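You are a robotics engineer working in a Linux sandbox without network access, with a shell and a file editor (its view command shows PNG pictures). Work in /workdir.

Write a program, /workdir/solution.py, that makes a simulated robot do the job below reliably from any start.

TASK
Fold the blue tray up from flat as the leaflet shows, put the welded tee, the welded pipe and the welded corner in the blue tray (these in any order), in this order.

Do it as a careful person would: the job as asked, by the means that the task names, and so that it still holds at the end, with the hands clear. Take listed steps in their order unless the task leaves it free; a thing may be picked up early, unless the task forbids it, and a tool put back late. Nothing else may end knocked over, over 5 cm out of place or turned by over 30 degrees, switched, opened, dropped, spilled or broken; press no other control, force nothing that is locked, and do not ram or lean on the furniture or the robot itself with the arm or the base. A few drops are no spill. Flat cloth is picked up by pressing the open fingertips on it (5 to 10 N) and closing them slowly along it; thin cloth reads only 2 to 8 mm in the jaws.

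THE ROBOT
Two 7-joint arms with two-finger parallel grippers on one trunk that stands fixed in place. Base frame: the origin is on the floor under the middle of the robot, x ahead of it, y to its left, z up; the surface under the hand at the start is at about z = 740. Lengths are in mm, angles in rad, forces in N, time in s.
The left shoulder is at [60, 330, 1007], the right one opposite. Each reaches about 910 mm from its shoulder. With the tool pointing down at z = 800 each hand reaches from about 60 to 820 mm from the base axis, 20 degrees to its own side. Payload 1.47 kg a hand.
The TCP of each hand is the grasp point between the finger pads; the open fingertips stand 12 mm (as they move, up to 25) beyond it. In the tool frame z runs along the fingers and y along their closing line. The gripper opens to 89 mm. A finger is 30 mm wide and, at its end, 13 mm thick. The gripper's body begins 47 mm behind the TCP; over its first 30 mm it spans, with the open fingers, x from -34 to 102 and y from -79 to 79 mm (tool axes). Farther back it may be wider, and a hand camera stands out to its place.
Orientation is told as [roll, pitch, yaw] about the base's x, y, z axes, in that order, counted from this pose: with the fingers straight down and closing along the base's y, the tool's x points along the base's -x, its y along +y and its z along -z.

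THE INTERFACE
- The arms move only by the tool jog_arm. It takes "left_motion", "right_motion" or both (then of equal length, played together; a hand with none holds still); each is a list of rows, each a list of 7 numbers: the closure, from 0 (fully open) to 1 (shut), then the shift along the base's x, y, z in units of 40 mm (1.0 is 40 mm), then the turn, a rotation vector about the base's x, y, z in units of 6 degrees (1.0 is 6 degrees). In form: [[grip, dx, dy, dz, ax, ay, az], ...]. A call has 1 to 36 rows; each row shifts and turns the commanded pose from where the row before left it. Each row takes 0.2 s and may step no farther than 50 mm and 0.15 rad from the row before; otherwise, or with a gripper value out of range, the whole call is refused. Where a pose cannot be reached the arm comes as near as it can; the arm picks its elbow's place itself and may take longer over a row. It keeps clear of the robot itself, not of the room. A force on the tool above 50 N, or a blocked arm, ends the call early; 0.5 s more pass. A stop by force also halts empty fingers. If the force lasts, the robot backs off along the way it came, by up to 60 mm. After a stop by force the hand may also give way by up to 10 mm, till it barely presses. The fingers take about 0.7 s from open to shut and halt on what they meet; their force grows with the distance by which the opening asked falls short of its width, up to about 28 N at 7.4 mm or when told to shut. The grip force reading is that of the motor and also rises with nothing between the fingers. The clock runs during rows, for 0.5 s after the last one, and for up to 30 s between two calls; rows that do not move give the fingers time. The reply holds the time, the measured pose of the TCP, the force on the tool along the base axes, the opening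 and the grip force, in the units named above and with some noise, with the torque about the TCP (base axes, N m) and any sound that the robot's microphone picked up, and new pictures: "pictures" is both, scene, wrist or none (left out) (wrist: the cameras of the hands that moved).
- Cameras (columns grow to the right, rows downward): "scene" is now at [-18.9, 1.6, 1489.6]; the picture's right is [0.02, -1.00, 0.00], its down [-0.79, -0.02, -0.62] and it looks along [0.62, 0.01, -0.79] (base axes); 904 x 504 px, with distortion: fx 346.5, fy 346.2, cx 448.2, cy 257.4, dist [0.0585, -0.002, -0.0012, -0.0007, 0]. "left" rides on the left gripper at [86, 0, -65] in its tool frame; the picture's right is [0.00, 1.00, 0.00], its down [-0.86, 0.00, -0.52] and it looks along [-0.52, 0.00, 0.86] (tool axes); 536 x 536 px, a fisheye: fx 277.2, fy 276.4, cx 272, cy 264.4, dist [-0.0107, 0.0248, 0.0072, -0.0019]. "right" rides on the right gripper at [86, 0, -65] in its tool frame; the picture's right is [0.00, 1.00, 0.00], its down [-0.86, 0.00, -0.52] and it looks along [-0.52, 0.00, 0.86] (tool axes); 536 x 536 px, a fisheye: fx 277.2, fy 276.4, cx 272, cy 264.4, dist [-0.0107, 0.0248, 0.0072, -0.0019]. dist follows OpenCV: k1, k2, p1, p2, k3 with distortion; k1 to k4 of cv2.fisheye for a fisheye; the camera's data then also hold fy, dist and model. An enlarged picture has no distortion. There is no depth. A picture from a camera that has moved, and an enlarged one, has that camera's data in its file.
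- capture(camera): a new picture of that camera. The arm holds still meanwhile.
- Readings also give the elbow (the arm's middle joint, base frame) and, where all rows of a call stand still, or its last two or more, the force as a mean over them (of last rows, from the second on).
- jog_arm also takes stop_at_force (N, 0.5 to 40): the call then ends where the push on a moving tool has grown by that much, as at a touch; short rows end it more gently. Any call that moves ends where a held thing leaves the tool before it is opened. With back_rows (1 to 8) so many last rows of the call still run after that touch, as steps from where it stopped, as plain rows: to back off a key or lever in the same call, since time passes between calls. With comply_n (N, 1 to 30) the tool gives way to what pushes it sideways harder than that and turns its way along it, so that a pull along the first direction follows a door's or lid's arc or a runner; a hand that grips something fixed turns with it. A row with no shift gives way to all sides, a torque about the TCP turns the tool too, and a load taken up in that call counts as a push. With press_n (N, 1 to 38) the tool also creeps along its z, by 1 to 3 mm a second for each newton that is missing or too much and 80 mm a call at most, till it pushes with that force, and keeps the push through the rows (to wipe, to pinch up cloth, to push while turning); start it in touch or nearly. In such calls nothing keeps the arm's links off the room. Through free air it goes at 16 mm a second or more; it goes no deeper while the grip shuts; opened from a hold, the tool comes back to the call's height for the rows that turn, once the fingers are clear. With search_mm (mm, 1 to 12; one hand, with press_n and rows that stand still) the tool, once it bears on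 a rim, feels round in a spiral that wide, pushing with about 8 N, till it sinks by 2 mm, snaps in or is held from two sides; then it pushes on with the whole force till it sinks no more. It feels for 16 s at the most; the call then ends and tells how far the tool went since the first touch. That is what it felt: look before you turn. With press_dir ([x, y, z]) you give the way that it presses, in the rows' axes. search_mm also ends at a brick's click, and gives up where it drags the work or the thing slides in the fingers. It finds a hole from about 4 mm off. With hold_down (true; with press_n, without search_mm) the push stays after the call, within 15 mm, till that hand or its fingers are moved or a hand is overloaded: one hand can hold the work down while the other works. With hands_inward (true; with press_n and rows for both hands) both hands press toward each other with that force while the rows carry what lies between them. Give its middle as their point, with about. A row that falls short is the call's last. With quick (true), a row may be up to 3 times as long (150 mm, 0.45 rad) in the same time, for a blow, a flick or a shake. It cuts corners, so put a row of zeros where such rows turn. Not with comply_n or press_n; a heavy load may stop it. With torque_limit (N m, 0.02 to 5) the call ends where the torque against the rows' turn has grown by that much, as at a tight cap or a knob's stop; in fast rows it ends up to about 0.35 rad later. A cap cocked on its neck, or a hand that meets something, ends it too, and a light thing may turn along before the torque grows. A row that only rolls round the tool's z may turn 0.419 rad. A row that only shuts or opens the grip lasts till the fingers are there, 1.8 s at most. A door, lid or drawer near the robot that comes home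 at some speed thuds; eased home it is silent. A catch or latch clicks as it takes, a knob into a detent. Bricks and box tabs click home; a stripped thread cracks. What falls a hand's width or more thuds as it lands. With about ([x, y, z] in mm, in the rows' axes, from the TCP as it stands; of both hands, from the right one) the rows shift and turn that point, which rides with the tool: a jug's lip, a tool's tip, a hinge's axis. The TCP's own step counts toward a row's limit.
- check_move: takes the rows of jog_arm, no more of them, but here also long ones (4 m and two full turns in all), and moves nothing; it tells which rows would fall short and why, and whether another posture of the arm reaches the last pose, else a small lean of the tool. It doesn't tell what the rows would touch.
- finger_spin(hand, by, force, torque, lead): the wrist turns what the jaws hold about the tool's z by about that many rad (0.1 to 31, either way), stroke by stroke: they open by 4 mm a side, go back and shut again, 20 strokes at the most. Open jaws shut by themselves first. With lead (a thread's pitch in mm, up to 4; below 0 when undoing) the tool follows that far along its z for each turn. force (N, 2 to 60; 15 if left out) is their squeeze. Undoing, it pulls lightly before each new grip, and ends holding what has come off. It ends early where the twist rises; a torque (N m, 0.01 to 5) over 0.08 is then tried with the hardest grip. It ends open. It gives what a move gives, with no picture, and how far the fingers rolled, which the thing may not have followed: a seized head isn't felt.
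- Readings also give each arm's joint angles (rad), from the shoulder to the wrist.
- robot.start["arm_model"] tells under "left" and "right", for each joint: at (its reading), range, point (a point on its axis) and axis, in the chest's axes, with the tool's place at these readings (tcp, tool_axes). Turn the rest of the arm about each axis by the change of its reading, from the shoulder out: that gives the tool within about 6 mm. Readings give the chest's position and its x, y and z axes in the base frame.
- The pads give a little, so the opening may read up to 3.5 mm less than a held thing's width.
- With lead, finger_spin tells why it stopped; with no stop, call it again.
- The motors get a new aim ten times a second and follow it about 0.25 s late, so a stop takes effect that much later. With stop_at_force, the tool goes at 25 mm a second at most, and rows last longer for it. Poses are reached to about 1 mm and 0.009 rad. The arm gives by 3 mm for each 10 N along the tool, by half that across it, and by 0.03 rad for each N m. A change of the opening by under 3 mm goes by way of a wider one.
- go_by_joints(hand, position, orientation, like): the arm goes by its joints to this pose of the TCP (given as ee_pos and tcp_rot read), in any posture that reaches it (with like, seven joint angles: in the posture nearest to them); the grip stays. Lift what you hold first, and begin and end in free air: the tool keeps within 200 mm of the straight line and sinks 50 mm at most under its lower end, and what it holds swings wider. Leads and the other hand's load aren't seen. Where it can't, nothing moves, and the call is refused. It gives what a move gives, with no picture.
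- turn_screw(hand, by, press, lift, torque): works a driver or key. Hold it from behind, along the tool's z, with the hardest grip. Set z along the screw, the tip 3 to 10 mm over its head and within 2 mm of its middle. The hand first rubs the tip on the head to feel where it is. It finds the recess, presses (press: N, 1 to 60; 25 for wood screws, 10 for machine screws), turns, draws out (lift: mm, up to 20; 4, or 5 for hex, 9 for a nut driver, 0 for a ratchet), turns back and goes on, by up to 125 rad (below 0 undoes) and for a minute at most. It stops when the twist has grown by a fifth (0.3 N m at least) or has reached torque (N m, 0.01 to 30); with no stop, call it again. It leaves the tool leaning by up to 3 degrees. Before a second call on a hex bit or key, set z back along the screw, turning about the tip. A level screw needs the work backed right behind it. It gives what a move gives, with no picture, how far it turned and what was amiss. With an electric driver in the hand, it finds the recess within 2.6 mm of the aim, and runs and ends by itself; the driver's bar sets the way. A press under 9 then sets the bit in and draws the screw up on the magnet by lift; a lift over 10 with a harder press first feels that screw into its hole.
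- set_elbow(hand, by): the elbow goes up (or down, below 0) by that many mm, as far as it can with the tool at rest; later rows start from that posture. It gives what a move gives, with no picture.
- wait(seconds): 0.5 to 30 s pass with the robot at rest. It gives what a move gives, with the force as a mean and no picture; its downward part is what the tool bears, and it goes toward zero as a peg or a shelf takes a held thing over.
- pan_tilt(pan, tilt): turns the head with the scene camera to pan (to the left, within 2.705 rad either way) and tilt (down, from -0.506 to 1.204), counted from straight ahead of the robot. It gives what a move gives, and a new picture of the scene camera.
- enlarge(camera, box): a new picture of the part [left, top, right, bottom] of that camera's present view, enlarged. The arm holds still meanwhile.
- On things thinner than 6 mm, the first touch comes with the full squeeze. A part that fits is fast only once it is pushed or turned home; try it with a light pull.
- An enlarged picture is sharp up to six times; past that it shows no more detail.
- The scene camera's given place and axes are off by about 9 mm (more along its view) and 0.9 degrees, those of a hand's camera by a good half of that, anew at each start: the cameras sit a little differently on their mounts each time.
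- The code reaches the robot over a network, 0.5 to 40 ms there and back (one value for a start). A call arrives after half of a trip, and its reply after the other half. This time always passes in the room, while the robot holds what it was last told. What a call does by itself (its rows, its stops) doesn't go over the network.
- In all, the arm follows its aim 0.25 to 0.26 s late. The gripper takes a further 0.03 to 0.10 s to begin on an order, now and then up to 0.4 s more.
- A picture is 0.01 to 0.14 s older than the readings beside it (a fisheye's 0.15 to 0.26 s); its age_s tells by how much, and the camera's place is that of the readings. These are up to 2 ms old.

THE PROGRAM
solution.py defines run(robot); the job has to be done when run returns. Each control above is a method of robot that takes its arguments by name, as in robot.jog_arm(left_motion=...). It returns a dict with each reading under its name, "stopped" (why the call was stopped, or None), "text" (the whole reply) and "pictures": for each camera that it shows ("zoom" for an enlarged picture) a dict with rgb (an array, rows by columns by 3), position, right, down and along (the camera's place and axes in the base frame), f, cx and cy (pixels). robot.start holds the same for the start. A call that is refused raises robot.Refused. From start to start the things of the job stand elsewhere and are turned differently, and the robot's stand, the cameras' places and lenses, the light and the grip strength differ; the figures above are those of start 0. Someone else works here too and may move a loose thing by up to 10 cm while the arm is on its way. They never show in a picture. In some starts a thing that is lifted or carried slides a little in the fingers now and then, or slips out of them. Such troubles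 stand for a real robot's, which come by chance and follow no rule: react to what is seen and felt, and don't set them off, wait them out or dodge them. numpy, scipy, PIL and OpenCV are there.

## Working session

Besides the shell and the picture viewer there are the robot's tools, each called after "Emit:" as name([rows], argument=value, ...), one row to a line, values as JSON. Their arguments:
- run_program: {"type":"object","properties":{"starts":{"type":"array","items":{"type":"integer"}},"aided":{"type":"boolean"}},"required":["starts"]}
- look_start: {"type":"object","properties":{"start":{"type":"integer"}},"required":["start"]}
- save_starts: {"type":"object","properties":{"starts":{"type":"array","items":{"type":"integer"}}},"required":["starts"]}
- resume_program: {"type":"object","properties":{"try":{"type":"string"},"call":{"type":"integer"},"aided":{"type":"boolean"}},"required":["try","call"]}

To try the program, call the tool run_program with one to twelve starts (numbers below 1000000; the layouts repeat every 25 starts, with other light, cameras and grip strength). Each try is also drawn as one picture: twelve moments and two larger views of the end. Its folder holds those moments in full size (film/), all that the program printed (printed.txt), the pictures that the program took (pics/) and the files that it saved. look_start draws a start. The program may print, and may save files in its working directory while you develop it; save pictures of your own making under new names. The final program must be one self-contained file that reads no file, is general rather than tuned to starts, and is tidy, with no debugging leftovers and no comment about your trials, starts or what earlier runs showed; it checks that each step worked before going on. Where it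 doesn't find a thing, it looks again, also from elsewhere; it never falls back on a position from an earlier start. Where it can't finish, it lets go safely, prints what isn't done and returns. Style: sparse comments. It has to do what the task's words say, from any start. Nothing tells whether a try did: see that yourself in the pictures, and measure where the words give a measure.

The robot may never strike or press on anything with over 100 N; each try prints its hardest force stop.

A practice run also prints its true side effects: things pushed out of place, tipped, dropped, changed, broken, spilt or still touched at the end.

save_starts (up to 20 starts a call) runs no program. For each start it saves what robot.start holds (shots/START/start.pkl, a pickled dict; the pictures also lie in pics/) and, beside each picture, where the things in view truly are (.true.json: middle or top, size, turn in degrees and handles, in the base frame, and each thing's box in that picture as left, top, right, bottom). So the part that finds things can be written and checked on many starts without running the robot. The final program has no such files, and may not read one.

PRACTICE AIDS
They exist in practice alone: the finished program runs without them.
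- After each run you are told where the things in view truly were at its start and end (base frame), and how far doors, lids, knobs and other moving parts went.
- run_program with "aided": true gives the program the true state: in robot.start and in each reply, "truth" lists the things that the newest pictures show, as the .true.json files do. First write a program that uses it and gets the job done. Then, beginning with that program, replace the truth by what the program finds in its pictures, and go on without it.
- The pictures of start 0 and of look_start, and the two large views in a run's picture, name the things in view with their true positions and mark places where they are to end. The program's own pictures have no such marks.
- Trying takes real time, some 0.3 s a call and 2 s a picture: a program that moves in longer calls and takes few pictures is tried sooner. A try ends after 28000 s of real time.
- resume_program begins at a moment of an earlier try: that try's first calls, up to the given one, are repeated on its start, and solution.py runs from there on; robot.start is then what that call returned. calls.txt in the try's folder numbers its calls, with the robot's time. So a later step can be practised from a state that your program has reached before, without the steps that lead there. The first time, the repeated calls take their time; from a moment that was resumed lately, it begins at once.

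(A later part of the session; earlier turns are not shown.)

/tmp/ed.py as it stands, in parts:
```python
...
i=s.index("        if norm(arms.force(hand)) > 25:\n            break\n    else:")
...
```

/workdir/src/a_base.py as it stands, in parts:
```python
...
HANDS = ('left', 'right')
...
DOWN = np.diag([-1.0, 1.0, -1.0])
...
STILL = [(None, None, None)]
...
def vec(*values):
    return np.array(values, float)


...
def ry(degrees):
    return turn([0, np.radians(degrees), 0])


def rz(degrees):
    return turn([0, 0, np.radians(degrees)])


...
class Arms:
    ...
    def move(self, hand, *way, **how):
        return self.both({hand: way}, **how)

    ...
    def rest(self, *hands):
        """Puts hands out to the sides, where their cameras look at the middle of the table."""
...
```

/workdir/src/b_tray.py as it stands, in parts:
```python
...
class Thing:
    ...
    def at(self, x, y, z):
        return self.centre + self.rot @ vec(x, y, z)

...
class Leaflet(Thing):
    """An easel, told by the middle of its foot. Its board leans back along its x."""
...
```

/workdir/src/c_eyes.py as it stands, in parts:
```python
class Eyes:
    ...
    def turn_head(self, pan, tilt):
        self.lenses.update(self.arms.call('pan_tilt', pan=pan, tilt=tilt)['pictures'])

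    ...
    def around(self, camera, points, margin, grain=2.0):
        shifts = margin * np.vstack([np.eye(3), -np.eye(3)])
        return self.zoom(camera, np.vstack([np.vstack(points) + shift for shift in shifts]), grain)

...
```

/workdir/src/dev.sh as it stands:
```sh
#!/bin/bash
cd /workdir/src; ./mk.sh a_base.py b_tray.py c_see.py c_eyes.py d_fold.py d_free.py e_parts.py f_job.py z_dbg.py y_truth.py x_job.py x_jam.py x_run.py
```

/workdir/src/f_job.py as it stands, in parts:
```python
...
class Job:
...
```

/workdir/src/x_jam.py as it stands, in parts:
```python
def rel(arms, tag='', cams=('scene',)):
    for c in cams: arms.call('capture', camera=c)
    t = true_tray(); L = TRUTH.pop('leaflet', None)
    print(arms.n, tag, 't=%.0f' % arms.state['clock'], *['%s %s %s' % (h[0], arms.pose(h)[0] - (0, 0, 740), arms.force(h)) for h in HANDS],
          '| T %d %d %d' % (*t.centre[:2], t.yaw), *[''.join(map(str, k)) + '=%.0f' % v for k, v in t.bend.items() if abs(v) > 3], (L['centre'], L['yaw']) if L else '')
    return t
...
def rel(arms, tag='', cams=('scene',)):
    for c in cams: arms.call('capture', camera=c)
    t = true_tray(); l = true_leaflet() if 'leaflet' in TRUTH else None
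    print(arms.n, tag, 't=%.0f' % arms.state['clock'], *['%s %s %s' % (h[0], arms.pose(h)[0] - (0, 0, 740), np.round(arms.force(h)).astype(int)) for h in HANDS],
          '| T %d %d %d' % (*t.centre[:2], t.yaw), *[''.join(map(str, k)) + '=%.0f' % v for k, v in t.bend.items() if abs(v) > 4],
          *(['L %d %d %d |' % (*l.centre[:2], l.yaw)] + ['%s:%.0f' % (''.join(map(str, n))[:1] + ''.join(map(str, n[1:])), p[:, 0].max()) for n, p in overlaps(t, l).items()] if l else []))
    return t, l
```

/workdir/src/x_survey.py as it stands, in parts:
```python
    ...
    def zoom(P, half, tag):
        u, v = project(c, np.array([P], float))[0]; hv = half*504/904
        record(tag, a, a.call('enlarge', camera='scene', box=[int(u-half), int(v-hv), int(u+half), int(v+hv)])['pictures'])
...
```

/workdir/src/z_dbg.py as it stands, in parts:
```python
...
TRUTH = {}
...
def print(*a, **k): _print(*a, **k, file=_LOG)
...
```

Emit:
run_program(starts=[17,19,21,22,4,8], aided=true)

```text
start 17: the program ran to its end; ended at 109 s after 18 calls; force stops 0; side effects: none; picture: runs/084_start17/film.png
truly, at the start (base frame, mm): blue tray middle [648.0, -38.0, 742.0], turned 92.0 degrees; welded tee middle [398.0, 223.0, 758.0], turned -177.0 degrees; blue tray inside top [644.0, -38.0, 744.0], turned 92.0 degrees; welded pipe middle [533.0, -443.0, 760.0], turned -131.0 degrees; welded corner middle [479.0, -256.0, 758.0], turned -11.0 degrees; blue tray left back ear middle [556.0, -177.0, 742.0], turned to 0.4 degrees (shut 90.0, open 0.0); blue tray left inner wall middle [655.0, -247.0, 742.0], turned to -0.0 degrees (shut 90.0, open 0.0); blue tray left wall top middle [654.0, -213.0, 742.0], turned to -0.0 degrees (shut 90.0, open 0.0);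 blue tray left outer wall middle [653.0, -178.0, 742.0], turned to 0.4 degrees (shut 90.0, open 0.0); blue tray right back ear middle [546.0, 93.0, 744.0], turned to -0.0 degrees (shut 90.0, open 0.0); blue tray back wall middle [550.0, -42.0, 743.0], turned to 1.2 degrees (shut 90.0, open 0.0); blue tray left front ear middle [749.0, -170.0, 742.0], turned to 0.0 degrees (shut 90.0, open 0.0); blue tray right outer wall middle [643.0, 102.0, 743.0], turned to -0.4 degrees (shut 90.0, open 0.0); blue tray right wall top middle [641.0, 136.0, 743.0], turned to -0.4 degrees (shut 90.0, open 0.0); blue tray right inner wall middle [640.0, 171.0, 743.0], turned to -0.6 degrees (shut 90.0, open 0.0)
truly, at the end (base frame, mm): blue tray middle [648.0, -37.0, 742.0], turned 92.0 degrees; welded tee middle [398.0, 223.0, 758.0], turned -177.0 degrees; blue tray inside top [644.0, -37.0, 744.0], turned 92.0 degrees; welded pipe middle [533.0, -443.0, 760.0], turned -131.0 degrees; welded corner middle [479.0, -256.0, 758.0], turned -11.0 degrees; blue tray left inner wall middle [656.0, -246.0, 742.0], turned to -0.0 degrees (shut 90.0, open 0.0); blue tray left back ear middle [556.0, -175.0, 742.0], turned to 0.3 degrees (shut 90.0, open 0.0); blue tray left wall top middle [655.0, -211.0, 742.0], turned to -0.0 degrees (shut 90.0, open 0.0); long apron middle [554.0, -801.0, 767.0], turned 0.0 degrees; blue tray right inner wall middle [640.0, 172.0, 742.0], turned to -0.6 degrees (shut 90.0, open 0.0); blue tray left outer wall middle [653.0, -177.0, 742.0], turned to 0.4 degrees (shut 90.0, open 0.0)
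truly, parts that move: blue tray left back ear turns from 90 (shut) to 0 (open) degrees: 0.4 at the start, 0.3 to 0.4 on the way, 0.3 at the end; blue tray left inner wall turns from 90 (shut) to 0 (open) degrees: -0 at the start, -0 to -0 on the way, -0 at the end; blue tray left wall top turns from 90 (shut) to 0 (open) degrees: -0 at the start, -0 to -0 on the way, -0 at the end; blue tray left outer wall turns from 90 (shut) to 0 (open) degrees: 0.4 at the start, 0.4 to 0.4 on the way, 0.4 at the end; blue tray right back ear turns from 90 (shut) to 0 (open) degrees: -0 at the start, -0 to -0 on the way, -0 at the end; blue tray back wall turns from 90 (shut) to 0 (open) degrees: 1.2 at the start, 1.2 to 1.2 on the way, 1.2 at the end; blue tray left front ear turns from 90 (shut) to 0 (open) degrees: 0 at the start, 0 to 0 on the way, 0 at the end; blue tray right outer wall turns from 90 (shut) to 0 (open) degrees: -0.4 at the start, -0.4 to -0.4 on the way, -0.4 at the end
18  t=109 l [440.2 459.7 260.3] [0 0 0] r [ 439.9 -460.1  259.9] [0 1 1] | T 648 -37 2

start 19: the program ran to its end; ended at 109 s after 18 calls; force stops 0; side effects: none; picture: runs/084_start19/film.png
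truly, at the start (base frame, mm): blue tray middle [666.0, -18.0, 742.0], turned 92.0 degrees; welded tee middle [434.0, 114.0, 758.0], turned 158.0 degrees; blue tray inside top [662.0, -18.0, 744.0], turned 92.0 degrees; welded pipe middle [454.0, -385.0, 760.0], turned -40.0 degrees; welded corner middle [608.0, -392.0, 758.0], turned -89.0 degrees; blue tray left back ear middle [573.0, -155.0, 742.0], turned to 0.0 degrees (shut 90.0, open 0.0); blue tray left inner wall middle [672.0, -227.0, 742.0], turned to -0.0 degrees (shut 90.0, open 0.0); blue tray left wall top middle [671.0, -192.0, 742.0], turned to -0.0 degrees (shut 90.0, open 0.0); blue tray left outer wall middle [670.0, -158.0, 742.0], turned to -0.0 degrees (shut 90.0, open 0.0); blue tray right back ear middle [565.0, 114.0, 742.0], turned to -0.0 degrees (shut 90.0, open 0.0); blue tray back wall middle [567.0, -21.0, 742.0], turned to 0.0 degrees (shut 90.0, open 0.0); blue tray left front ear middle [766.0, -149.0, 743.0], turned to -0.0 degrees (shut 90.0, open 0.0); blue tray right outer wall middle [661.0, 122.0, 742.0], turned to -0.0 degrees (shut 90.0, open 0.0); blue tray right wall top middle [660.0, 157.0, 742.0], turned to -0.0 degrees (shut 90.0, open 0.0)
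truly, at the end (base frame, mm): blue tray middle [665.0, -17.0, 742.0], turned 92.0 degrees; welded tee middle [434.0, 114.0, 758.0], turned 158.0 degrees; blue tray inside top [661.0, -18.0, 744.0], turned 92.0 degrees; welded pipe middle [454.0, -385.0, 760.0], turned -40.0 degrees; welded corner middle [608.0, -392.0, 758.0], turned -89.0 degrees; long apron middle [604.0, -751.0, 767.0], turned 0.0 degrees; blue tray left inner wall middle [672.0, -227.0, 742.0], turned to -0.0 degrees (shut 90.0, open 0.0); blue tray left back ear middle [573.0, -155.0, 742.0], turned to 0.0 degrees (shut 90.0, open 0.0); blue tray right inner wall middle [659.0, 192.0, 742.0], turned to -0.0 degrees (shut 90.0, open 0.0); blue tray left wall top middle [671.0, -192.0, 742.0], turned to -0.0 degrees (shut 90.0, open 0.0); long apron middle [604.0, -797.0, 767.0], turned 0.0 degrees; blue tray right back ear middle [565.0, 114.0, 742.0], turned to -0.0 degrees (shut 90.0, open 0.0)
truly, parts that move: blue tray left back ear turns from 90 (shut) to 0 (open) degrees: 0 at the start, 0 to 0 on the way, 0 at the end; blue tray left inner wall turns from 90 (shut) to 0 (open) degrees: -0 at the start, -0 to -0 on the way, -0 at the end; blue tray left wall top turns from 90 (shut) to 0 (open) degrees: -0 at the start, -0 to -0 on the way, -0 at the end; blue tray left outer wall turns from 90 (shut) to 0 (open) degrees: -0 at the start, -0 to -0 on the way, -0 at the end; blue tray right back ear turns from 90 (shut) to 0 (open) degrees: -0 at the start, -0 to -0 on the way, -0 at the end; blue tray back wall turns from 90 (shut) to 0 (open) degrees: 0 at the start, 0 to 0 on the way, 0 at the end; blue tray left front ear turns from 90 (shut) to 0 (open) degrees: -0 at the start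, -0 to -0 on the way, -0 at the end; blue tray right outer wall turns from 90 (shut) to 0 (open) degrees: -0 at the start, -0 to -0 on the way, -0 at the end
18  t=109 l [440.3 459.9 259.8] [0 0 0] r [ 439.8 -459.6  260.1] [0 0 0] | T 665 -17 2

start 21: the program ran to its end; ended at 106 s after 17 calls; force stops 0; side effects: none; picture: runs/084_start21/film.png
truly, at the start (base frame, mm): blue tray middle [599.0, 113.0, 743.0], turned -160.0 degrees; welded tee middle [627.0, 369.0, 758.0], turned 68.0 degrees; blue tray inside top [601.0, 109.0, 744.0], turned -160.0 degrees; welded pipe middle [649.0, -265.0, 760.0], turned -180.0 degrees; welded corner middle [643.0, -149.0, 758.0], turned 75.0 degrees; blue tray right front ear middle [439.0, 156.0, 743.0], turned to -0.0 degrees (shut 90.0, open 0.0); blue tray front wall middle [565.0, 205.0, 744.0], turned to -0.0 degrees (shut 90.0, open 0.0); blue tray right back ear middle [507.0, -25.0, 742.0], turned to 0.2 degrees (shut 90.0, open 0.0); blue tray right outer wall middle [468.0, 64.0, 742.0], turned to 0.3 degrees (shut 90.0, open 0.0); blue tray back wall middle [634.0, 21.0, 743.0], turned to 1.8 degrees (shut 90.0, open 0.0); blue tray right wall top middle [436.0, 52.0, 742.0], turned to -0.0 degrees (shut 90.0, open 0.0); leaflet middle [837.0, -17.0, 873.0], turned -92.0 degrees; blue tray right inner wall middle [403.0, 40.0, 742.0], turned to -0.0 degrees (shut 90.0, open 0.0); blue tray left front ear middle [692.0, 250.0, 745.0], turned to -0.0 degrees (shut 90.0, open 0.0); blue tray left outer wall middle [731.0, 162.0, 743.0], turned to -0.2 degrees (shut 90.0, open 0.0)
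truly, at the end (base frame, mm): blue tray middle [600.0, 115.0, 743.0], turned -159.0 degrees; welded tee middle [627.0, 369.0, 758.0], turned 68.0 degrees; blue tray inside top [601.0, 111.0, 744.0], turned -159.0 degrees; welded pipe middle [649.0, -265.0, 760.0], turned -180.0 degrees; welded corner middle [643.0, -149.0, 758.0], turned 75.0 degrees; blue tray front wall middle [565.0, 207.0, 744.0], turned to -0.0 degrees (shut 90.0, open 0.0); blue tray right front ear middle [439.0, 158.0, 743.0], turned to -0.0 degrees (shut 90.0, open 0.0); long apron middle [654.0, -701.0, 767.0], turned 0.0 degrees; blue tray left front ear middle [692.0, 253.0, 745.0], turned to -0.0 degrees (shut 90.0, open 0.0); long apron middle [654.0, -747.0, 767.0], turned 0.0 degrees
truly, parts that move: blue tray right front ear turns from 90 (shut) to 0 (open) degrees: -0 at the start, -0 to -0 on the way, -0 at the end; blue tray front wall turns from 90 (shut) to 0 (open) degrees: -0 at the start, -0 to -0 on the way, -0 at the end; blue tray right back ear turns from 90 (shut) to 0 (open) degrees: 0.2 at the start, 0.2 to 0.2 on the way, 0.2 at the end; blue tray right outer wall turns from 90 (shut) to 0 (open) degrees: 0.3 at the start, 0.3 to 0.3 on the way, 0.3 at the end; blue tray back wall turns from 90 (shut) to 0 (open) degrees: 1.8 at the start, 1.7 to 1.8 on the way, 1.7 at the end; blue tray right wall top turns from 90 (shut) to 0 (open) degrees: -0 at the start, -0 to -0 on the way, -0 at the end; blue tray right inner wall turns from 90 (shut) to 0 (open) degrees: -0 at the start, -0 to -0 on the way, -0 at the end; blue tray left front ear turns from 90 (shut) to 0 (open) degrees: -0 at the start, -0 to -0 on the way, -0 at the end
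17  t=106 l [440.1 459.9 260.1] [0 1 0] r [ 439.9 -460.   260.3] [ 0  0 -1] | T 600 115 -69 L 743 -13 -2 | w1:1 e11:50 o1:38 s1:43 i1:96

start 22: the program ran to its end; ended at 111 s after 18 calls; force stops 0; side effects: none; picture: runs/084_start22/film.png
truly, at the start (base frame, mm): blue tray middle [597.0, 22.0, 743.0], turned -138.0 degrees; welded tee middle [548.0, 405.0, 758.0], turned -66.0 degrees; blue tray inside top [599.0, 19.0, 745.0], turned -138.0 degrees; welded pipe middle [683.0, -272.0, 760.0], turned 153.0 degrees; welded corner middle [650.0, -200.0, 758.0], turned -83.0 degrees; blue tray left front ear middle [632.0, 184.0, 741.0], turned to 0.0 degrees (shut 90.0, open 0.0); blue tray front wall middle [531.0, 95.0, 741.0], turned to 1.6 degrees (shut 90.0, open 0.0); blue tray left outer wall middle [700.0, 116.0, 744.0], turned to 0.5 degrees (shut 90.0, open 0.0); blue tray left wall top middle [726.0, 139.0, 744.0], turned to 1.0 degrees (shut 90.0, open 0.0); blue tray left inner wall middle [752.0, 162.0, 746.0], turned to 1.0 degrees (shut 90.0, open 0.0); blue tray right front ear middle [432.0, 3.0, 742.0], turned to 0.1 degrees (shut 90.0, open 0.0); blue tray right inner wall middle [441.0, -118.0, 743.0], turned to 0.0 degrees (shut 90.0, open 0.0); blue tray left back ear middle [761.0, 41.0, 746.0], turned to 1.1 degrees (shut 90.0, open 0.0); blue tray right wall top middle [467.0, -95.0, 743.0], turned to 0.0 degrees (shut 90.0, open 0.0); blue tray back wall middle [662.0, -51.0, 746.0], turned to -1.0 degrees (shut 90.0, open 0.0); blue tray right outer wall middle [493.0, -72.0, 743.0], turned to -0.0 degrees (shut 90.0, open 0.0)
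truly, at the end (base frame, mm): blue tray middle [600.0, 20.0, 742.0], turned -141.0 degrees; welded tee middle [548.0, 405.0, 758.0], turned -66.0 degrees; blue tray inside top [602.0, 17.0, 744.0], turned -141.0 degrees; welded pipe middle [683.0, -272.0, 760.0], turned 153.0 degrees; welded corner middle [650.0, -200.0, 758.0], turned -83.0 degrees; long apron middle [604.0, -651.0, 767.0], turned 0.0 degrees; long apron middle [604.0, -697.0, 767.0], turned 0.0 degrees; long rib middle [604.0, -743.0, 767.0], turned 0.0 degrees; blue tray right back ear middle [555.0, -140.0, 744.0], turned to -0.1 degrees (shut 90.0, open 0.0); blue tray left front ear middle [644.0, 179.0, 742.0], turned to 0.4 degrees (shut 90.0, open 0.0); blue tray right inner wall middle [437.0, -111.0, 742.0], turned to -0.0 degrees (shut 90.0, open 0.0); long rib middle [604.0, -789.0, 767.0], turned 0.0 degrees
truly, parts that move: blue tray left front ear turns from 90 (shut) to 0 (open) degrees: 0 at the start, 0 to 0.4 on the way, 0.4 at the end; blue tray front wall turns from 90 (shut) to 0 (open) degrees: 1.6 at the start, 0.8 to 1.6 on the way, 0.9 at the end; blue tray left outer wall turns from 90 (shut) to 0 (open) degrees: 0.5 at the start, 0.5 to 0.5 on the way, 0.5 at the end; blue tray left wall top turns from 90 (shut) to 0 (open) degrees: 1 at the start, 0.9 to 1 on the way, 0.9 at the end; blue tray left inner wall turns from 90 (shut) to 0 (open) degrees: 1 at the start, 1 to 1 on the way, 1 at the end; blue tray right front ear turns from 90 (shut) to 0 (open) degrees: 0.1 at the start, 0 to 0.1 on the way, 0 at the end; blue tray right inner wall turns from 90 (shut) to 0 (open) degrees: 0 at the start, 0 to 0 on the way, -0 at the end; blue tray left back ear turns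 from 90 (shut) to 0 (open) degrees: 1.1 at the start, 1.1 to 1.1 on the way, 1.1 at the end
18  t=111 l [439.8 460.  259.8] [-1  0  0] r [ 440.  -460.2  260.2] [0 0 1] | T 600 20 -51

start 4: the program ran to its end; ended at 108 s after 17 calls; force stops 0; side effects: none; picture: runs/084_start4/film.png
truly, at the start (base frame, mm): blue tray middle [575.0, 10.0, 743.0], turned 139.0 degrees; welded tee middle [548.0, 291.0, 758.0], turned 26.0 degrees; blue tray inside top [573.0, 7.0, 745.0], turned 139.0 degrees; welded pipe middle [502.0, -254.0, 760.0], turned 11.0 degrees; welded corner middle [681.0, -272.0, 758.0], turned -160.0 degrees; blue tray right inner wall middle [417.0, 147.0, 743.0], turned to 0.2 degrees (shut 90.0, open 0.0); blue tray right wall top middle [443.0, 125.0, 743.0], turned to 0.0 degrees (shut 90.0, open 0.0); blue tray right outer wall middle [470.0, 102.0, 743.0], turned to -0.1 degrees (shut 90.0, open 0.0); blue tray right front ear middle [537.0, 172.0, 745.0], turned to -0.1 degrees (shut 90.0, open 0.0); blue tray right back ear middle [410.0, 26.0, 742.0], turned to 0.0 degrees (shut 90.0, open 0.0); blue tray back wall middle [511.0, -64.0, 742.0], turned to 1.4 degrees (shut 90.0, open 0.0); blue tray front wall middle [640.0, 84.0, 745.0], turned to -0.2 degrees (shut 90.0, open 0.0); blue tray left back ear middle [614.0, -151.0, 742.0], turned to 0.5 degrees (shut 90.0, open 0.0); blue tray left outer wall middle [681.0, -82.0, 744.0], turned to 1.1 degrees (shut 90.0, open 0.0); blue tray left wall top middle [707.0, -105.0, 744.0], turned to 0.2 degrees (shut 90.0, open 0.0); blue tray left inner wall middle [733.0, -127.0, 745.0], turned to 0.1 degrees (shut 90.0, open 0.0)
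truly, at the end (base frame, mm): blue tray middle [573.0, -68.0, 743.0], turned 160.0 degrees; welded tee middle [548.0, 291.0, 758.0], turned 26.0 degrees; blue tray inside top [571.0, -71.0, 744.0], turned 160.0 degrees; welded pipe middle [502.0, -254.0, 760.0], turned 11.0 degrees; welded corner middle [681.0, -272.0, 758.0], turned -160.0 degrees; long apron middle [554.0, -701.0, 767.0], turned 0.0 degrees; long apron middle [554.0, -747.0, 767.0], turned 0.0 degrees; blue tray back wall middle [539.0, -160.0, 742.0], turned to 1.4 degrees (shut 90.0, open 0.0); long rib middle [554.0, -793.0, 767.0], turned 0.0 degrees; blue tray left back ear middle [666.0, -205.0, 742.0], turned to 0.7 degrees (shut 90.0, open 0.0); blue tray right back ear middle [413.0, -112.0, 742.0], turned to 0.0 degrees (shut 90.0, open 0.0)
truly, parts that move: blue tray right inner wall turns from 90 (shut) to 0 (open) degrees: 0.2 at the start, 0 to 0.2 on the way, 0.1 at the end; blue tray right wall top turns from 90 (shut) to 0 (open) degrees: 0 at the start, -0.3 to 0 on the way, -0.1 at the end; blue tray right outer wall turns from 90 (shut) to 0 (open) degrees: -0.1 at the start, -0.1 to -0 on the way, -0.1 at the end; blue tray right front ear turns from 90 (shut) to 0 (open) degrees: -0.1 at the start, -0.1 to -0.1 on the way, -0.1 at the end; blue tray right back ear turns from 90 (shut) to 0 (open) degrees: 0 at the start, 0 to 0.1 on the way, 0 at the end; blue tray back wall turns from 90 (shut) to 0 (open) degrees: 1.4 at the start, 1.3 to 1.4 on the way, 1.4 at the end; blue tray front wall turns from 90 (shut) to 0 (open) degrees: -0.2 at the start, -0.2 to -0.2 on the way, -0.2 at the end; blue tray left back ear turns from 90 (shut) to 0 (open) degrees: 0.5 at the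 start, 0.5 to 0.8 on the way, 0.7 at the end
17  t=108 l [439.8 460.  260. ] [ 0 -1  0] r [ 440.1 -460.1  259.9] [-1  0  1] | T 573 -68 70

start 8: the program ran to its end; ended at 108 s after 17 calls; force stops 0; side effects: none; picture: runs/084_start8/film.png
truly, at the start (base frame, mm): blue tray middle [591.0, 93.0, 747.0], turned 152.0 degrees; welded tee middle [625.0, 297.0, 758.0], turned -92.0 degrees; blue tray inside top [589.0, 89.0, 748.0], turned 152.0 degrees; welded pipe middle [433.0, -477.0, 760.0], turned 106.0 degrees; welded corner middle [765.0, -255.0, 758.0], turned 69.0 degrees; blue tray right wall top middle [436.0, 174.0, 753.0], turned to -0.1 degrees (shut 90.0, open 0.0); blue tray right inner wall middle [406.0, 190.0, 754.0], turned to -0.0 degrees (shut 90.0, open 0.0); blue tray right outer wall middle [467.0, 157.0, 752.0], turned to -0.5 degrees (shut 90.0, open 0.0); blue tray right back ear middle [426.0, 69.0, 751.0], turned to 0.1 degrees (shut 90.0, open 0.0); blue tray right front ear middle [516.0, 241.0, 752.0], turned to -0.2 degrees (shut 90.0, open 0.0); blue tray back wall middle [545.0, 6.0, 746.0], turned to 0.5 degrees (shut 90.0, open 0.0); blue tray front wall middle [636.0, 180.0, 747.0], turned to -1.7 degrees (shut 90.0, open 0.0); blue tray left back ear middle [665.0, -56.0, 742.0], turned to 2.0 degrees (shut 90.0, open 0.0)
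truly, at the end (base frame, mm): blue tray middle [492.0, 81.0, 745.0], turned 151.0 degrees; welded tee middle [625.0, 297.0, 758.0], turned -92.0 degrees; blue tray inside top [490.0, 78.0, 746.0], turned 151.0 degrees; welded pipe middle [433.0, -477.0, 760.0], turned 106.0 degrees; welded corner middle [765.0, -255.0, 758.0], turned 69.0 degrees; blue tray right front ear middle [420.0, 231.0, 749.0], turned to -0.2 degrees (shut 90.0, open 0.0); blue tray right inner wall middle [308.0, 181.0, 749.0], turned to -0.0 degrees (shut 90.0, open 0.0); blue tray front wall middle [539.0, 167.0, 745.0], turned to -1.9 degrees (shut 90.0, open 0.0); blue tray right wall top middle [338.0, 165.0, 749.0], turned to -0.2 degrees (shut 90.0, open 0.0); blue tray right outer wall middle [369.0, 148.0, 748.0], turned to -0.5 degrees (shut 90.0, open 0.0)
truly, parts that move: blue tray right wall top turns from 90 (shut) to 0 (open) degrees: -0.1 at the start, -0.2 to -0.1 on the way, -0.2 at the end; blue tray right inner wall turns from 90 (shut) to 0 (open) degrees: -0 at the start, -0 to -0 on the way, -0 at the end; blue tray right outer wall turns from 90 (shut) to 0 (open) degrees: -0.5 at the start, -0.7 to -0.3 on the way, -0.5 at the end; blue tray right back ear turns from 90 (shut) to 0 (open) degrees: 0.1 at the start, 0.1 to 0.1 on the way, 0.1 at the end; blue tray right front ear turns from 90 (shut) to 0 (open) degrees: -0.2 at the start, -0.2 to -0.2 on the way, -0.2 at the end; blue tray back wall turns from 90 (shut) to 0 (open) degrees: 0.5 at the start, 0.5 to 0.5 on the way, 0.5 at the end; blue tray front wall turns from 90 (shut) to 0 (open) degrees: -1.7 at the start, -1.9 to -1.5 on the way, -1.9 at the end; blue tray left back ear turns from 90 (shut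) to 0 (open) degrees: 2 at the start, 1.7 to 2 on the way, 1.7 at the end
17  t=108 l [440.4 460.1 260.1] [-1  0  1] r [ 440.  -459.8  259.7] [0 1 0] | T 492 81 61
```

```bash
cd /workdir/src; cat > x_run.py <<'E'
def MAIN(robot):
    job = Job(robot); arms = job.arms
    arms.rest(*HANDS); job.eyes.turn_head(0, 0.9)
    t, l = rel(arms)
    l = l or Leaflet(698, -149, -4)
    c = l.at(0, 210, 0)
    arms.move('left', (vec(520, c[1] + 130, 950), rz(105) @ DOWN, 1), (None, rz(210) @ DOWN, None))
    R = rz(-55) @ ry(-65) @ rz(-90) @ DOWN
    arms.move('left', (c + (-40, 170, 160), R, None), (c + (10, 140, 92), R, None), *STILL * 2)
    ims = [job.eyes.around('left', [l.at(0, 210, 0), l.at(193, 210, 0), l.at(135, 210, 265)], 30).picture['rgb'],
           job.eyes.around('left', [l.at(0, 210, 0), l.at(50, 210, 10)], 25).picture['rgb']]
    cv2.imwrite('side.png', np.hstack([cv2.resize(i, (i.shape[1] * 500 // i.shape[0], 500)) for i in ims])[..., ::-1])
    for k, v in TRUTH.items():
        if 'foot_top_z' in v and not k.startswith(('welded', 'long')): print('    ', k, v['centre'], v['foot_top_z'], v['tilt'])
    print(job.eyes.zoom('left', np.array([c, c + 10])).place - c)
E
./dev.sh
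```

```text
(no output)
```

Emit:
run_program(starts=[3,21], aided=true)

```text
start 3: the program ran to its end; ended at 25 s after 12 calls; force stops 0; side effects: none; picture: runs/085_start3/film.png
truly, at the start (base frame, mm): blue tray middle [519.0, -134.0, 742.0], turned -4.0 degrees; welded tee middle [482.0, 81.0, 758.0], turned -62.0 degrees; blue tray inside top [520.0, -130.0, 743.0], turned -4.0 degrees; welded pipe middle [589.0, -378.0, 760.0], turned -43.0 degrees; welded corner middle [481.0, -468.0, 758.0], turned -128.0 degrees; blue tray left back ear middle [391.0, -28.0, 742.0], turned to 0.1 degrees (shut 90.0, open 0.0); blue tray back wall middle [526.0, -36.0, 741.0], turned to -0.0 degrees (shut 90.0, open 0.0); blue tray left outer wall middle [380.0, -124.0, 741.0], turned to -0.2 degrees (shut 90.0, open 0.0); blue tray left wall top middle [345.0, -122.0, 741.0], turned to -0.1 degrees (shut 90.0, open 0.0); blue tray right back ear middle [660.0, -47.0, 742.0], turned to 0.7 degrees (shut 90.0, open 0.0); blue tray left inner wall middle [311.0, -119.0, 741.0], turned to -0.1 degrees (shut 90.0, open 0.0); blue tray left front ear middle [378.0, -221.0, 742.0], turned to -0.1 degrees (shut 90.0, open 0.0); blue tray right outer wall middle [659.0, -144.0, 743.0], turned to 1.9 degrees (shut 90.0, open 0.0); blue tray front wall middle [513.0, -232.0, 742.0], turned to 0.1 degrees (shut 90.0, open 0.0); blue tray right wall top middle [694.0, -146.0, 744.0], turned to 0.1 degrees (shut 90.0, open 0.0); leaflet middle [792.0, -156.0, 873.0], turned -94.0 degrees
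truly, at the end (base frame, mm): blue tray middle [519.0, -134.0, 742.0], turned -4.0 degrees; welded tee middle [482.0, 81.0, 758.0], turned -62.0 degrees; blue tray inside top [520.0, -130.0, 743.0], turned -4.0 degrees; welded pipe middle [589.0, -378.0, 760.0], turned -43.0 degrees; welded corner middle [481.0, -468.0, 758.0], turned -128.0 degrees; blue tray right back ear middle [661.0, -47.0, 742.0], turned to 0.8 degrees (shut 90.0, open 0.0); blue tray back wall middle [526.0, -36.0, 742.0], turned to 0.0 degrees (shut 90.0, open 0.0); blue tray front wall middle [513.0, -232.0, 742.0], turned to 0.0 degrees (shut 90.0, open 0.0); blue tray left front ear middle [378.0, -221.0, 742.0], turned to 0.0 degrees (shut 90.0, open 0.0); blue tray right wall top middle [694.0, -146.0, 744.0], turned to 0.1 degrees (shut 90.0, open 0.0); leaflet middle [792.0, -156.0, 873.0], turned -94.0 degrees; blue tray right outer wall middle [659.0, -144.0, 743.0], turned to 1.9 degrees (shut 90.0, open 0.0); blue tray right front ear middle [647.0, -240.0, 742.0], turned to 0.1 degrees (shut 90.0, open 0.0); blue tray left back ear middle [392.0, -28.0, 742.0], turned to 0.1 degrees (shut 90.0, open 0.0); blue tray left outer wall middle [380.0, -124.0, 741.0], turned to -0.1 degrees (shut 90.0, open 0.0); blue tray left wall top middle [345.0, -122.0, 741.0], turned to -0.1 degrees (shut 90.0, open 0.0)
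truly, parts that move: blue tray left back ear turns from 90 (shut) to 0 (open) degrees: 0.1 at the start, 0 to 0.1 on the way, 0.1 at the end; blue tray back wall turns from 90 (shut) to 0 (open) degrees: -0 at the start, -0 to -0 on the way, 0 at the end; blue tray left outer wall turns from 90 (shut) to 0 (open) degrees: -0.2 at the start, -0.2 to -0.1 on the way, -0.1 at the end; blue tray left wall top turns from 90 (shut) to 0 (open) degrees: -0.1 at the start, -0.1 to -0.1 on the way, -0.1 at the end; blue tray right back ear turns from 90 (shut) to 0 (open) degrees: 0.7 at the start, 0.7 to 0.8 on the way, 0.8 at the end; blue tray left inner wall turns from 90 (shut) to 0 (open) degrees: -0.1 at the start, -0.1 to -0.1 on the way, -0.1 at the end; blue tray left front ear turns from 90 (shut) to 0 (open) degrees: -0.1 at the start, -0.1 to 0.1 on the way, 0 at the end; blue tray right outer wall turns from 90 (shut) to 0 (open) degrees: 1.9 at the start, 1.9 to 2 on the way, 1.9 at the end
[ 46.7 238.5 120.7]

start 21: the program ran to its end; ended at 20 s after 11 calls; force stops 0; side effects: none; picture: runs/085_start21/film.png
truly, at the start (base frame, mm): blue tray middle [599.0, 113.0, 743.0], turned -160.0 degrees; welded tee middle [627.0, 369.0, 758.0], turned 68.0 degrees; blue tray inside top [601.0, 109.0, 744.0], turned -160.0 degrees; welded pipe middle [649.0, -265.0, 760.0], turned -180.0 degrees; welded corner middle [643.0, -149.0, 758.0], turned 75.0 degrees; blue tray right front ear middle [439.0, 156.0, 743.0], turned to -0.0 degrees (shut 90.0, open 0.0); blue tray front wall middle [565.0, 205.0, 744.0], turned to -0.0 degrees (shut 90.0, open 0.0); blue tray right back ear middle [507.0, -25.0, 742.0], turned to 0.2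 degrees (shut 90.0, open 0.0); blue tray right outer wall middle [468.0, 64.0, 742.0], turned to 0.3 degrees (shut 90.0, open 0.0); blue tray back wall middle [634.0, 21.0, 743.0], turned to 1.8 degrees (shut 90.0, open 0.0); blue tray right wall top middle [436.0, 52.0, 742.0], turned to -0.0 degrees (shut 90.0, open 0.0); leaflet middle [837.0, -17.0, 873.0], turned -92.0 degrees; blue tray right inner wall middle [403.0, 40.0, 742.0], turned to -0.0 degrees (shut 90.0, open 0.0); blue tray left front ear middle [692.0, 250.0, 745.0], turned to -0.0 degrees (shut 90.0, open 0.0); blue tray left outer wall middle [731.0, 162.0, 743.0], turned to -0.2 degrees (shut 90.0, open 0.0)
truly, at the end (base frame, mm): blue tray middle [600.0, 113.0, 743.0], turned -160.0 degrees; welded tee middle [627.0, 369.0, 758.0], turned 68.0 degrees; blue tray inside top [601.0, 110.0, 744.0], turned -160.0 degrees; welded pipe middle [649.0, -265.0, 760.0], turned -180.0 degrees; welded corner middle [643.0, -149.0, 758.0], turned 75.0 degrees; blue tray left front ear middle [693.0, 251.0, 745.0], turned to -0.0 degrees (shut 90.0, open 0.0); blue tray left inner wall middle [781.0, 180.0, 774.0], turned to 0.5 degrees (shut 90.0, open 0.0); blue tray left wall top middle [763.0, 174.0, 746.0], turned to 54.5 degrees (shut 90.0, open 0.0); blue tray left outer wall middle [731.0, 162.0, 743.0], turned to -0.3 degrees (shut 90.0, open 0.0); blue tray front wall middle [566.0, 205.0, 744.0], turned to -0.0 degrees (shut 90.0, open 0.0); blue tray left back ear middle [760.0, 70.0, 745.0], turned to 2.3 degrees (shut 90.0, open 0.0); blue tray back wall middle [634.0, 21.0, 743.0], turned to 1.7 degrees (shut 90.0, open 0.0); leaflet middle [837.0, -17.0, 873.0], turned -92.0 degrees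; blue tray right front ear middle [440.0, 157.0, 743.0], turned to -0.0 degrees (shut 90.0, open 0.0); long apron middle [654.0, -701.0, 767.0], turned 0.0 degrees; blue tray right outer wall middle [469.0, 65.0, 742.0], turned to 0.3 degrees (shut 90.0, open 0.0)
truly, parts that move: blue tray right front ear turns from 90 (shut) to 0 (open) degrees: -0 at the start, -0 to -0 on the way, -0 at the end; blue tray front wall turns from 90 (shut) to 0 (open) degrees: -0 at the start, -0 to -0 on the way, -0 at the end; blue tray right back ear turns from 90 (shut) to 0 (open) degrees: 0.2 at the start, 0.2 to 0.2 on the way, 0.2 at the end; blue tray right outer wall turns from 90 (shut) to 0 (open) degrees: 0.3 at the start, 0.3 to 0.3 on the way, 0.3 at the end; blue tray back wall turns from 90 (shut) to 0 (open) degrees: 1.8 at the start, 1.7 to 1.8 on the way, 1.7 at the end; blue tray right wall top turns from 90 (shut) to 0 (open) degrees: -0 at the start, -0 to -0 on the way, -0 at the end; blue tray right inner wall turns from 90 (shut) to 0 (open) degrees: -0 at the start, -0 to -0 on the way, -0 at the end; blue tray left front ear turns from 90 (shut) to 0 (open) degrees: -0 at the start, -0 to -0 on the way, -0 at the end
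[ 49.7 237.7 118. ]
```

```bash
cd /workdir; grep -E "inner|top|outer" runs/085_start3/log.txt runs/085_start21/log.txt | cut -c6-120; python3 -c "
import cv2,numpy as np
a=[cv2.imread(f'runs/085_start{s}/side.png') for s in (3,21)]; w=max(i.shape[1] for i in a)
cv2.imwrite('/tmp/m.png',np.vstack([np.pad(i,((0,0),(0,w-i.shape[1]),(0,0))) for i in a]))"
```

```text
(no output)
```

View /tmp/m.png

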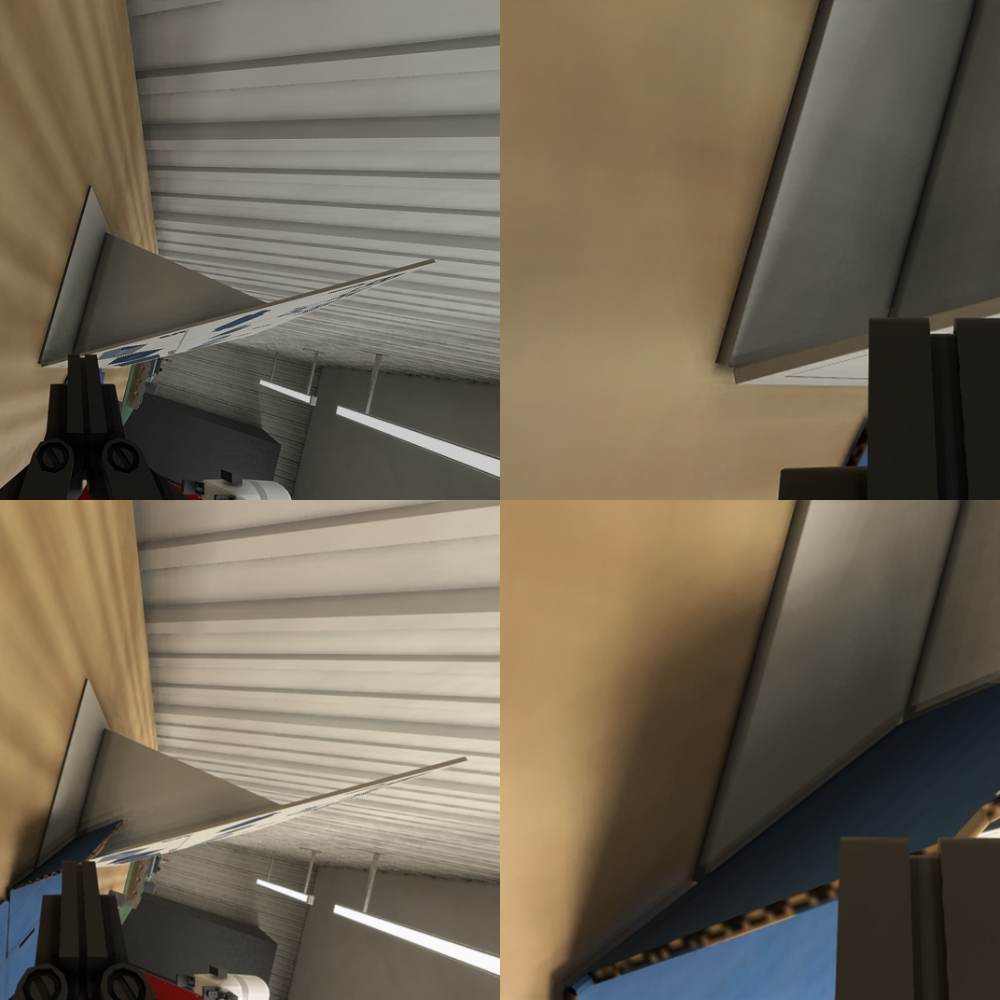

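```bash
cd /workdir; grep -E '\| T' runs/078_start0/log.txt | awk 'NR%5==1' | cut -c1-150 | head -12; echo; grep -E '\| T' runs/078_start9/log.txt | awk 'NR%4==1' | cut -c1-150 | head -6; echo;  grep -E '\| T' runs/077_start3/log.txt | awk 'NR%4==1' | cut -c1-150 | head -10; echo;  grep -E '\| T' runs/077_start0/log.txt | awk 'NR%2==1' | cut -c1-150 | head -12
```

```text
9  t=13 l [439.7 460.4 260.2] [0 1 0] r [ 439.7 -460.3  260.3] [-1  0  0] | T 618 -36 -16
35 4 t=92 l [748.4  17.9  23. ] [-9 -5  3] r [ 527.4 -106.3   29.5] [15  8 37] | T 620 -37 -19 L 758 -105 0 | w1:19 e11:26
55 9 t=202 l [746.7  15.7  23.5] [-12  -4   4] r [ 515.3 -108.6   29.8] [16  8 36] | T 614 -39 -20 L 759 -111 1 | w1:15 e11:24
75 14 t=312 l [746.4  14.6  24.2] [-12  -6   4] r [ 506.1 -110.7   29.8] [17  9 34] | T 610 -41 -21 L 759 -117 2 | w1:14 e11:24
95 19 t=422 l [747.1  15.2  24.8] [-11  -5   4] r [ 497.1 -114.1   28.8] [17  7 34] | T 608 -42 -22 L 761 -119 2 | w1:11 e11:22
115 24 t=532 l [746.7  14.9  25. ] [-11  -6   5] r [ 490.7 -117.3   29.4] [18  9 32] | T 604 -44 -22 L 762 -120 2 | w1:6 e11:17

9  t=16 l [440.  460.1 260.1] [0 0 0] r [ 439.6 -460.   260. ] [0 1 0] | T 564 167 -44
31 3 t=57 l [715.1 228.1  24.1] [ 1 -1  4] r [440.8 112.   30. ] [10 -3 42] | T 561 167 -44

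9  t=16 l [439.8 459.8 259.7] [ 0  0 -1] r [ 440.1 -459.8  259.6] [0 1 0] | T 519 -134 86 L 698 -149 -4 | s-1:0 i-1:59
31 -5 t=107 l [447.9 -95.7  30.8] [17 -5 39] r [ 697.5 -146.3   27.9] [-28   4   2] | T 530 -132 87 strip-1=13 L 709 -147 -3 | i-1:57
43 3 t=235 l [451.2 -93.8  30.9] [20 -4 38] r [ 704.9 -146.    28. ] [-30   4   2] | T 537 -130 87 strip-1=14 L 715 -146 -3 | s-1:1 i-1:58
55 9 t=362 l [451.6 -93.1  30.5] [20 -3 38] r [ 711.1 -146.    28. ] [-28   3   4] | T 543 -130 88 strip-1=14 L 721 -147 -2 | s-1:1 i-1:58
67 17 t=490 l [453.  -92.9  30.7] [22 -4 37] r [ 718.2 -146.3   28.1] [-30   2   4] | T 549 -129 88 strip-1=14 L 727 -147 -2 | s-1:1 i-1:58

9  t=15 l [439.7 460.1 260.3] [0 0 0] r [ 440.2 -460.   259.8] [ 0  1 -1] | T 618 -36 -16
25 8 t=43 l [752.2  39.4  27.1] [-26  -4   1] r [516.3 -48.   30.7] [10  6 41] | T 622 -38 -18 L 759 -107 -1 | w1:17 e11:23
31 18 t=107 l [762.5  37.2  29.4] [-24  -7   2] r [519.2 -48.2  30.5] [15  6 38] | T 626 -40 -19 L 766 -110 -2 | w1:12 e11:19
37 27 t=170 l [770.   35.8  29.6] [-25  -7   2] r [520.6 -48.9  30.6] [18  7 37] | T 628 -41 -20 L 772 -112 -2 | w1:10 e11:16
52 end t=214 l [440.4 459.4 260.6] [0 0 0] r [ 439.9 -459.7  260.5] [1 0 0] | T 551 51 -15 wall1=5 L 739 -48 -5 |
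```

```bash
cd /workdir; grep -h STOP runs/081_start4/log.txt runs/081_start9/log.txt runs/078_start4/log.txt runs/078_start8/log.txt | cut -c1-175 | awk 'NR<4 || NR%4==0'; grep -E '\| T|STOP' runs/081_start4/log.txt | cut -c1-150 | sed -n '12,40p'
```

```text
   STOP 45 stopped in row 2 (left hand): the force on the tool passed its limit at 50 N (the readings are from after the stop); the commanded pose is now the measured one
   STOP 51 stopped in row 1 (left hand): the force on the tool passed its limit at 50 N (the readings are from after the stop); the commanded pose is now the measured one
   STOP 77 stopped (left hand): the force on the tool passed its limit at 50 N (the readings are from after the stop); the commanded pose is now the measured one
   STOP 83 stopped (left hand): the force on the tool passed its limit at 50 N (the readings are from after the stop); the commanded pose is now the measured one
   STOP 94 stopped in row 3 (left hand): the force on the tool passed its limit at 50 N (the readings are from after the stop); the commanded pose is now the measured one
   STOP 105 stopped (left hand): the force on the tool passed its limit at 50 N (the readings are from after the stop); the commanded pose is now the measured one
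   STOP 56 stopped in row 1 (right hand): the held thing left the tool; the commanded pose is now the measured one
38 p t=53 hook [466  40] [-37.3  -0.1   3.2] [0 0 1] tq -0.0 dy 4.2 f [738  37  10] [1 0 0] | T 567 2 49 L 768 -33 10 i:5
40 p t=56 hook [460  41] [-40.9   2.9   2. ] [-2  2 12] tq 0.1 dy 4.2 f [737  37  10] [ 0 -1  1] | T 566 3 49 L 767 -32 9 i:6
42 p t=60 hook [457  39] [-44.3   3.8   2.2] [ 1 -2  3] tq 0.0 dy 4.3 f [737  37  10] [-1 -1  0] | T 566 3 49 L 766 -32 9 e:1 i:7
44 p t=64 hook [454  38] [-49.5   4.9  -1. ] [-1  2 14] tq -0.0 dy 5.3 f [738  37  10] [0 0 0] | T 566 4 48 L 766 -34 9 e:0 i:5
   STOP 45 stopped in row 2 (left hand): the force on the tool passed its limit at 50 N (the readings are from after the stop); the commanded pose is 
46 p t=68 hook [450  36] [-51.4   8.3   3.1] [0 0 8] tq -0.0 dy 4.2 f [738  37  10] [-1 -1  0] | T 567 3 49 L 767 -35 9 e:1 i:8
48 p t=72 hook [445  36] [-57.   10.7   2.6] [-2  2 12] tq 0.2 dy 5.2 f [738  37  10] [1 0 0] | T 567 3 48 L 766 -35 8 e:0 i:7
50 p t=76 hook [441  34] [-61.7  13.5   1.8] [0 1 8] tq -0.1 dy 5.5 f [737  37  10] [1 0 0] | T 568 3 48 L 767 -35 8 e:0 i:7
   STOP 51 stopped in row 1 (left hand): the force on the tool passed its limit at 50 N (the readings are from after the stop); the commanded pose is 
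65  t=94 l [439.9 460.3 260.3] [ 0 -1  0] r [ 440.1 -460.2  260.1] [-1  1  0] | T 576 -5 52 L 773 -40 10 | e1-1:6 i-1:16
75 s t=116 hook [499  45] [-3.8 -1.2  2.7] [ 0 -1  3] tq -0.0 dy -1.5 f [742  50  11] [ 0  0 -1] | T 582 -11 54 L 790 -47 15 e:0 i:5
   STOP 77 stopped (left hand): the force on the tool passed its limit at 50 N (the readings are from after the stop); the commanded pose is now the m
77 s t=118 hook [495  45] [-3.2  0.9  2.1] [0 0 1] tq 0.0 dy -1.5 f [742  50  11] [ 0 -1  0] | T 580 -13 54 L 788 -48 15 i:5
79 s t=120 hook [494  45] [-3.4  1.7  1.7] [0 0 3] tq 0.1 dy -1.5 f [742  50  11] [0 0 0] | T 579 -13 54 L 787 -49 15 e:0 i:5
81 s t=121 hook [491  46] [-6.4  1.7  1.8] [0 1 6] tq 0.0 dy -0.5 f [742  50  11] [-1  0  0] | T 577 -11 53 L 784 -48 14 i:5
   STOP 83 stopped (left hand): the force on the tool passed its limit at 50 N (the readings are from after the stop); the commanded pose is now the m
83 s t=123 hook [488  48] [-6.2  1.9  1.6] [ 0 -2  3] tq 0.0 dy -0.5 f [742  50  11] [ 0 -1  1] | T 574 -9 53 L 782 -48 13 i:5
85 s t=124 hook [485  46] [-6.5  1.7  1.6] [0 0 6] tq -0.0 dy -0.5 f [742  50  12] [1 2 0] | T 571 -11 53 L 780 -48 12 i:5
   STOP 87 stopped (left hand): the force on the tool passed its limit at 50 N (the readings are from after the stop); the commanded pose is now the m
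87 s t=127 hook [482  46] [-7.8  1.5  1.6] [ 0 -1  1] tq 0.0 dy -0.5 f [742  50  12] [0 0 0] | T 569 -10 53 L 778 -47 11 i:6
   STOP 88 stopped in row 1 (left hand): the force on the tool passed its limit at 50 N (the readings are from after the stop); the commanded pose is 
89 s t=129 hook [482  45] [-7.7  2.4  2.4] [0 0 1] tq 0.0 dy -0.5 f [742  50  12] [0 0 1] | T 570 -11 53 L 779 -48 12 i:5
91 s t=131 hook [476  47] [-6.9  1.3  2.2] [0 0 5] tq 0.0 dy -1.5 f [742  50  12] [-5 -1  6] | T 563 -8 54 L 776 -43 9 i:6
   STOP 93 stopped (left hand): the force on the tool passed its limit at 50 N (the readings are from after the stop); the commanded pose is now the m
93 p t=134 hook [471  45] [-8.   1.1  2.4] [ 4 -2  2] tq 0.5 dy -1.5 f [745  52  13] [-2  0  1] | T 559 -9 54 L 775 -41 7 i:5
   STOP 94 stopped in row 3 (left hand): the force on the tool passed its limit at 50 N (the readings are from after the stop); the commanded pose is 
   STOP 95 stopped (left hand): the force on the tool passed its limit at 50 N (the readings are from after the stop); the commanded pose is now the m
95 p t=136 hook [467  46] [-7.6  2.4  1.6] [-2  6 14] tq -0.1 dy -0.5 f [742  54  12] [0 0 1] | T 556 -9 54 L 773 -41 6 i:5
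97 p t=140 hook [464  44] [-7.7  1.7  2.6] [-2  6 12] tq 0.1 dy -0.6 f [742  54  11] [-1  0  1] | T 552 -10 54 L 772 -44 5 i:3
```

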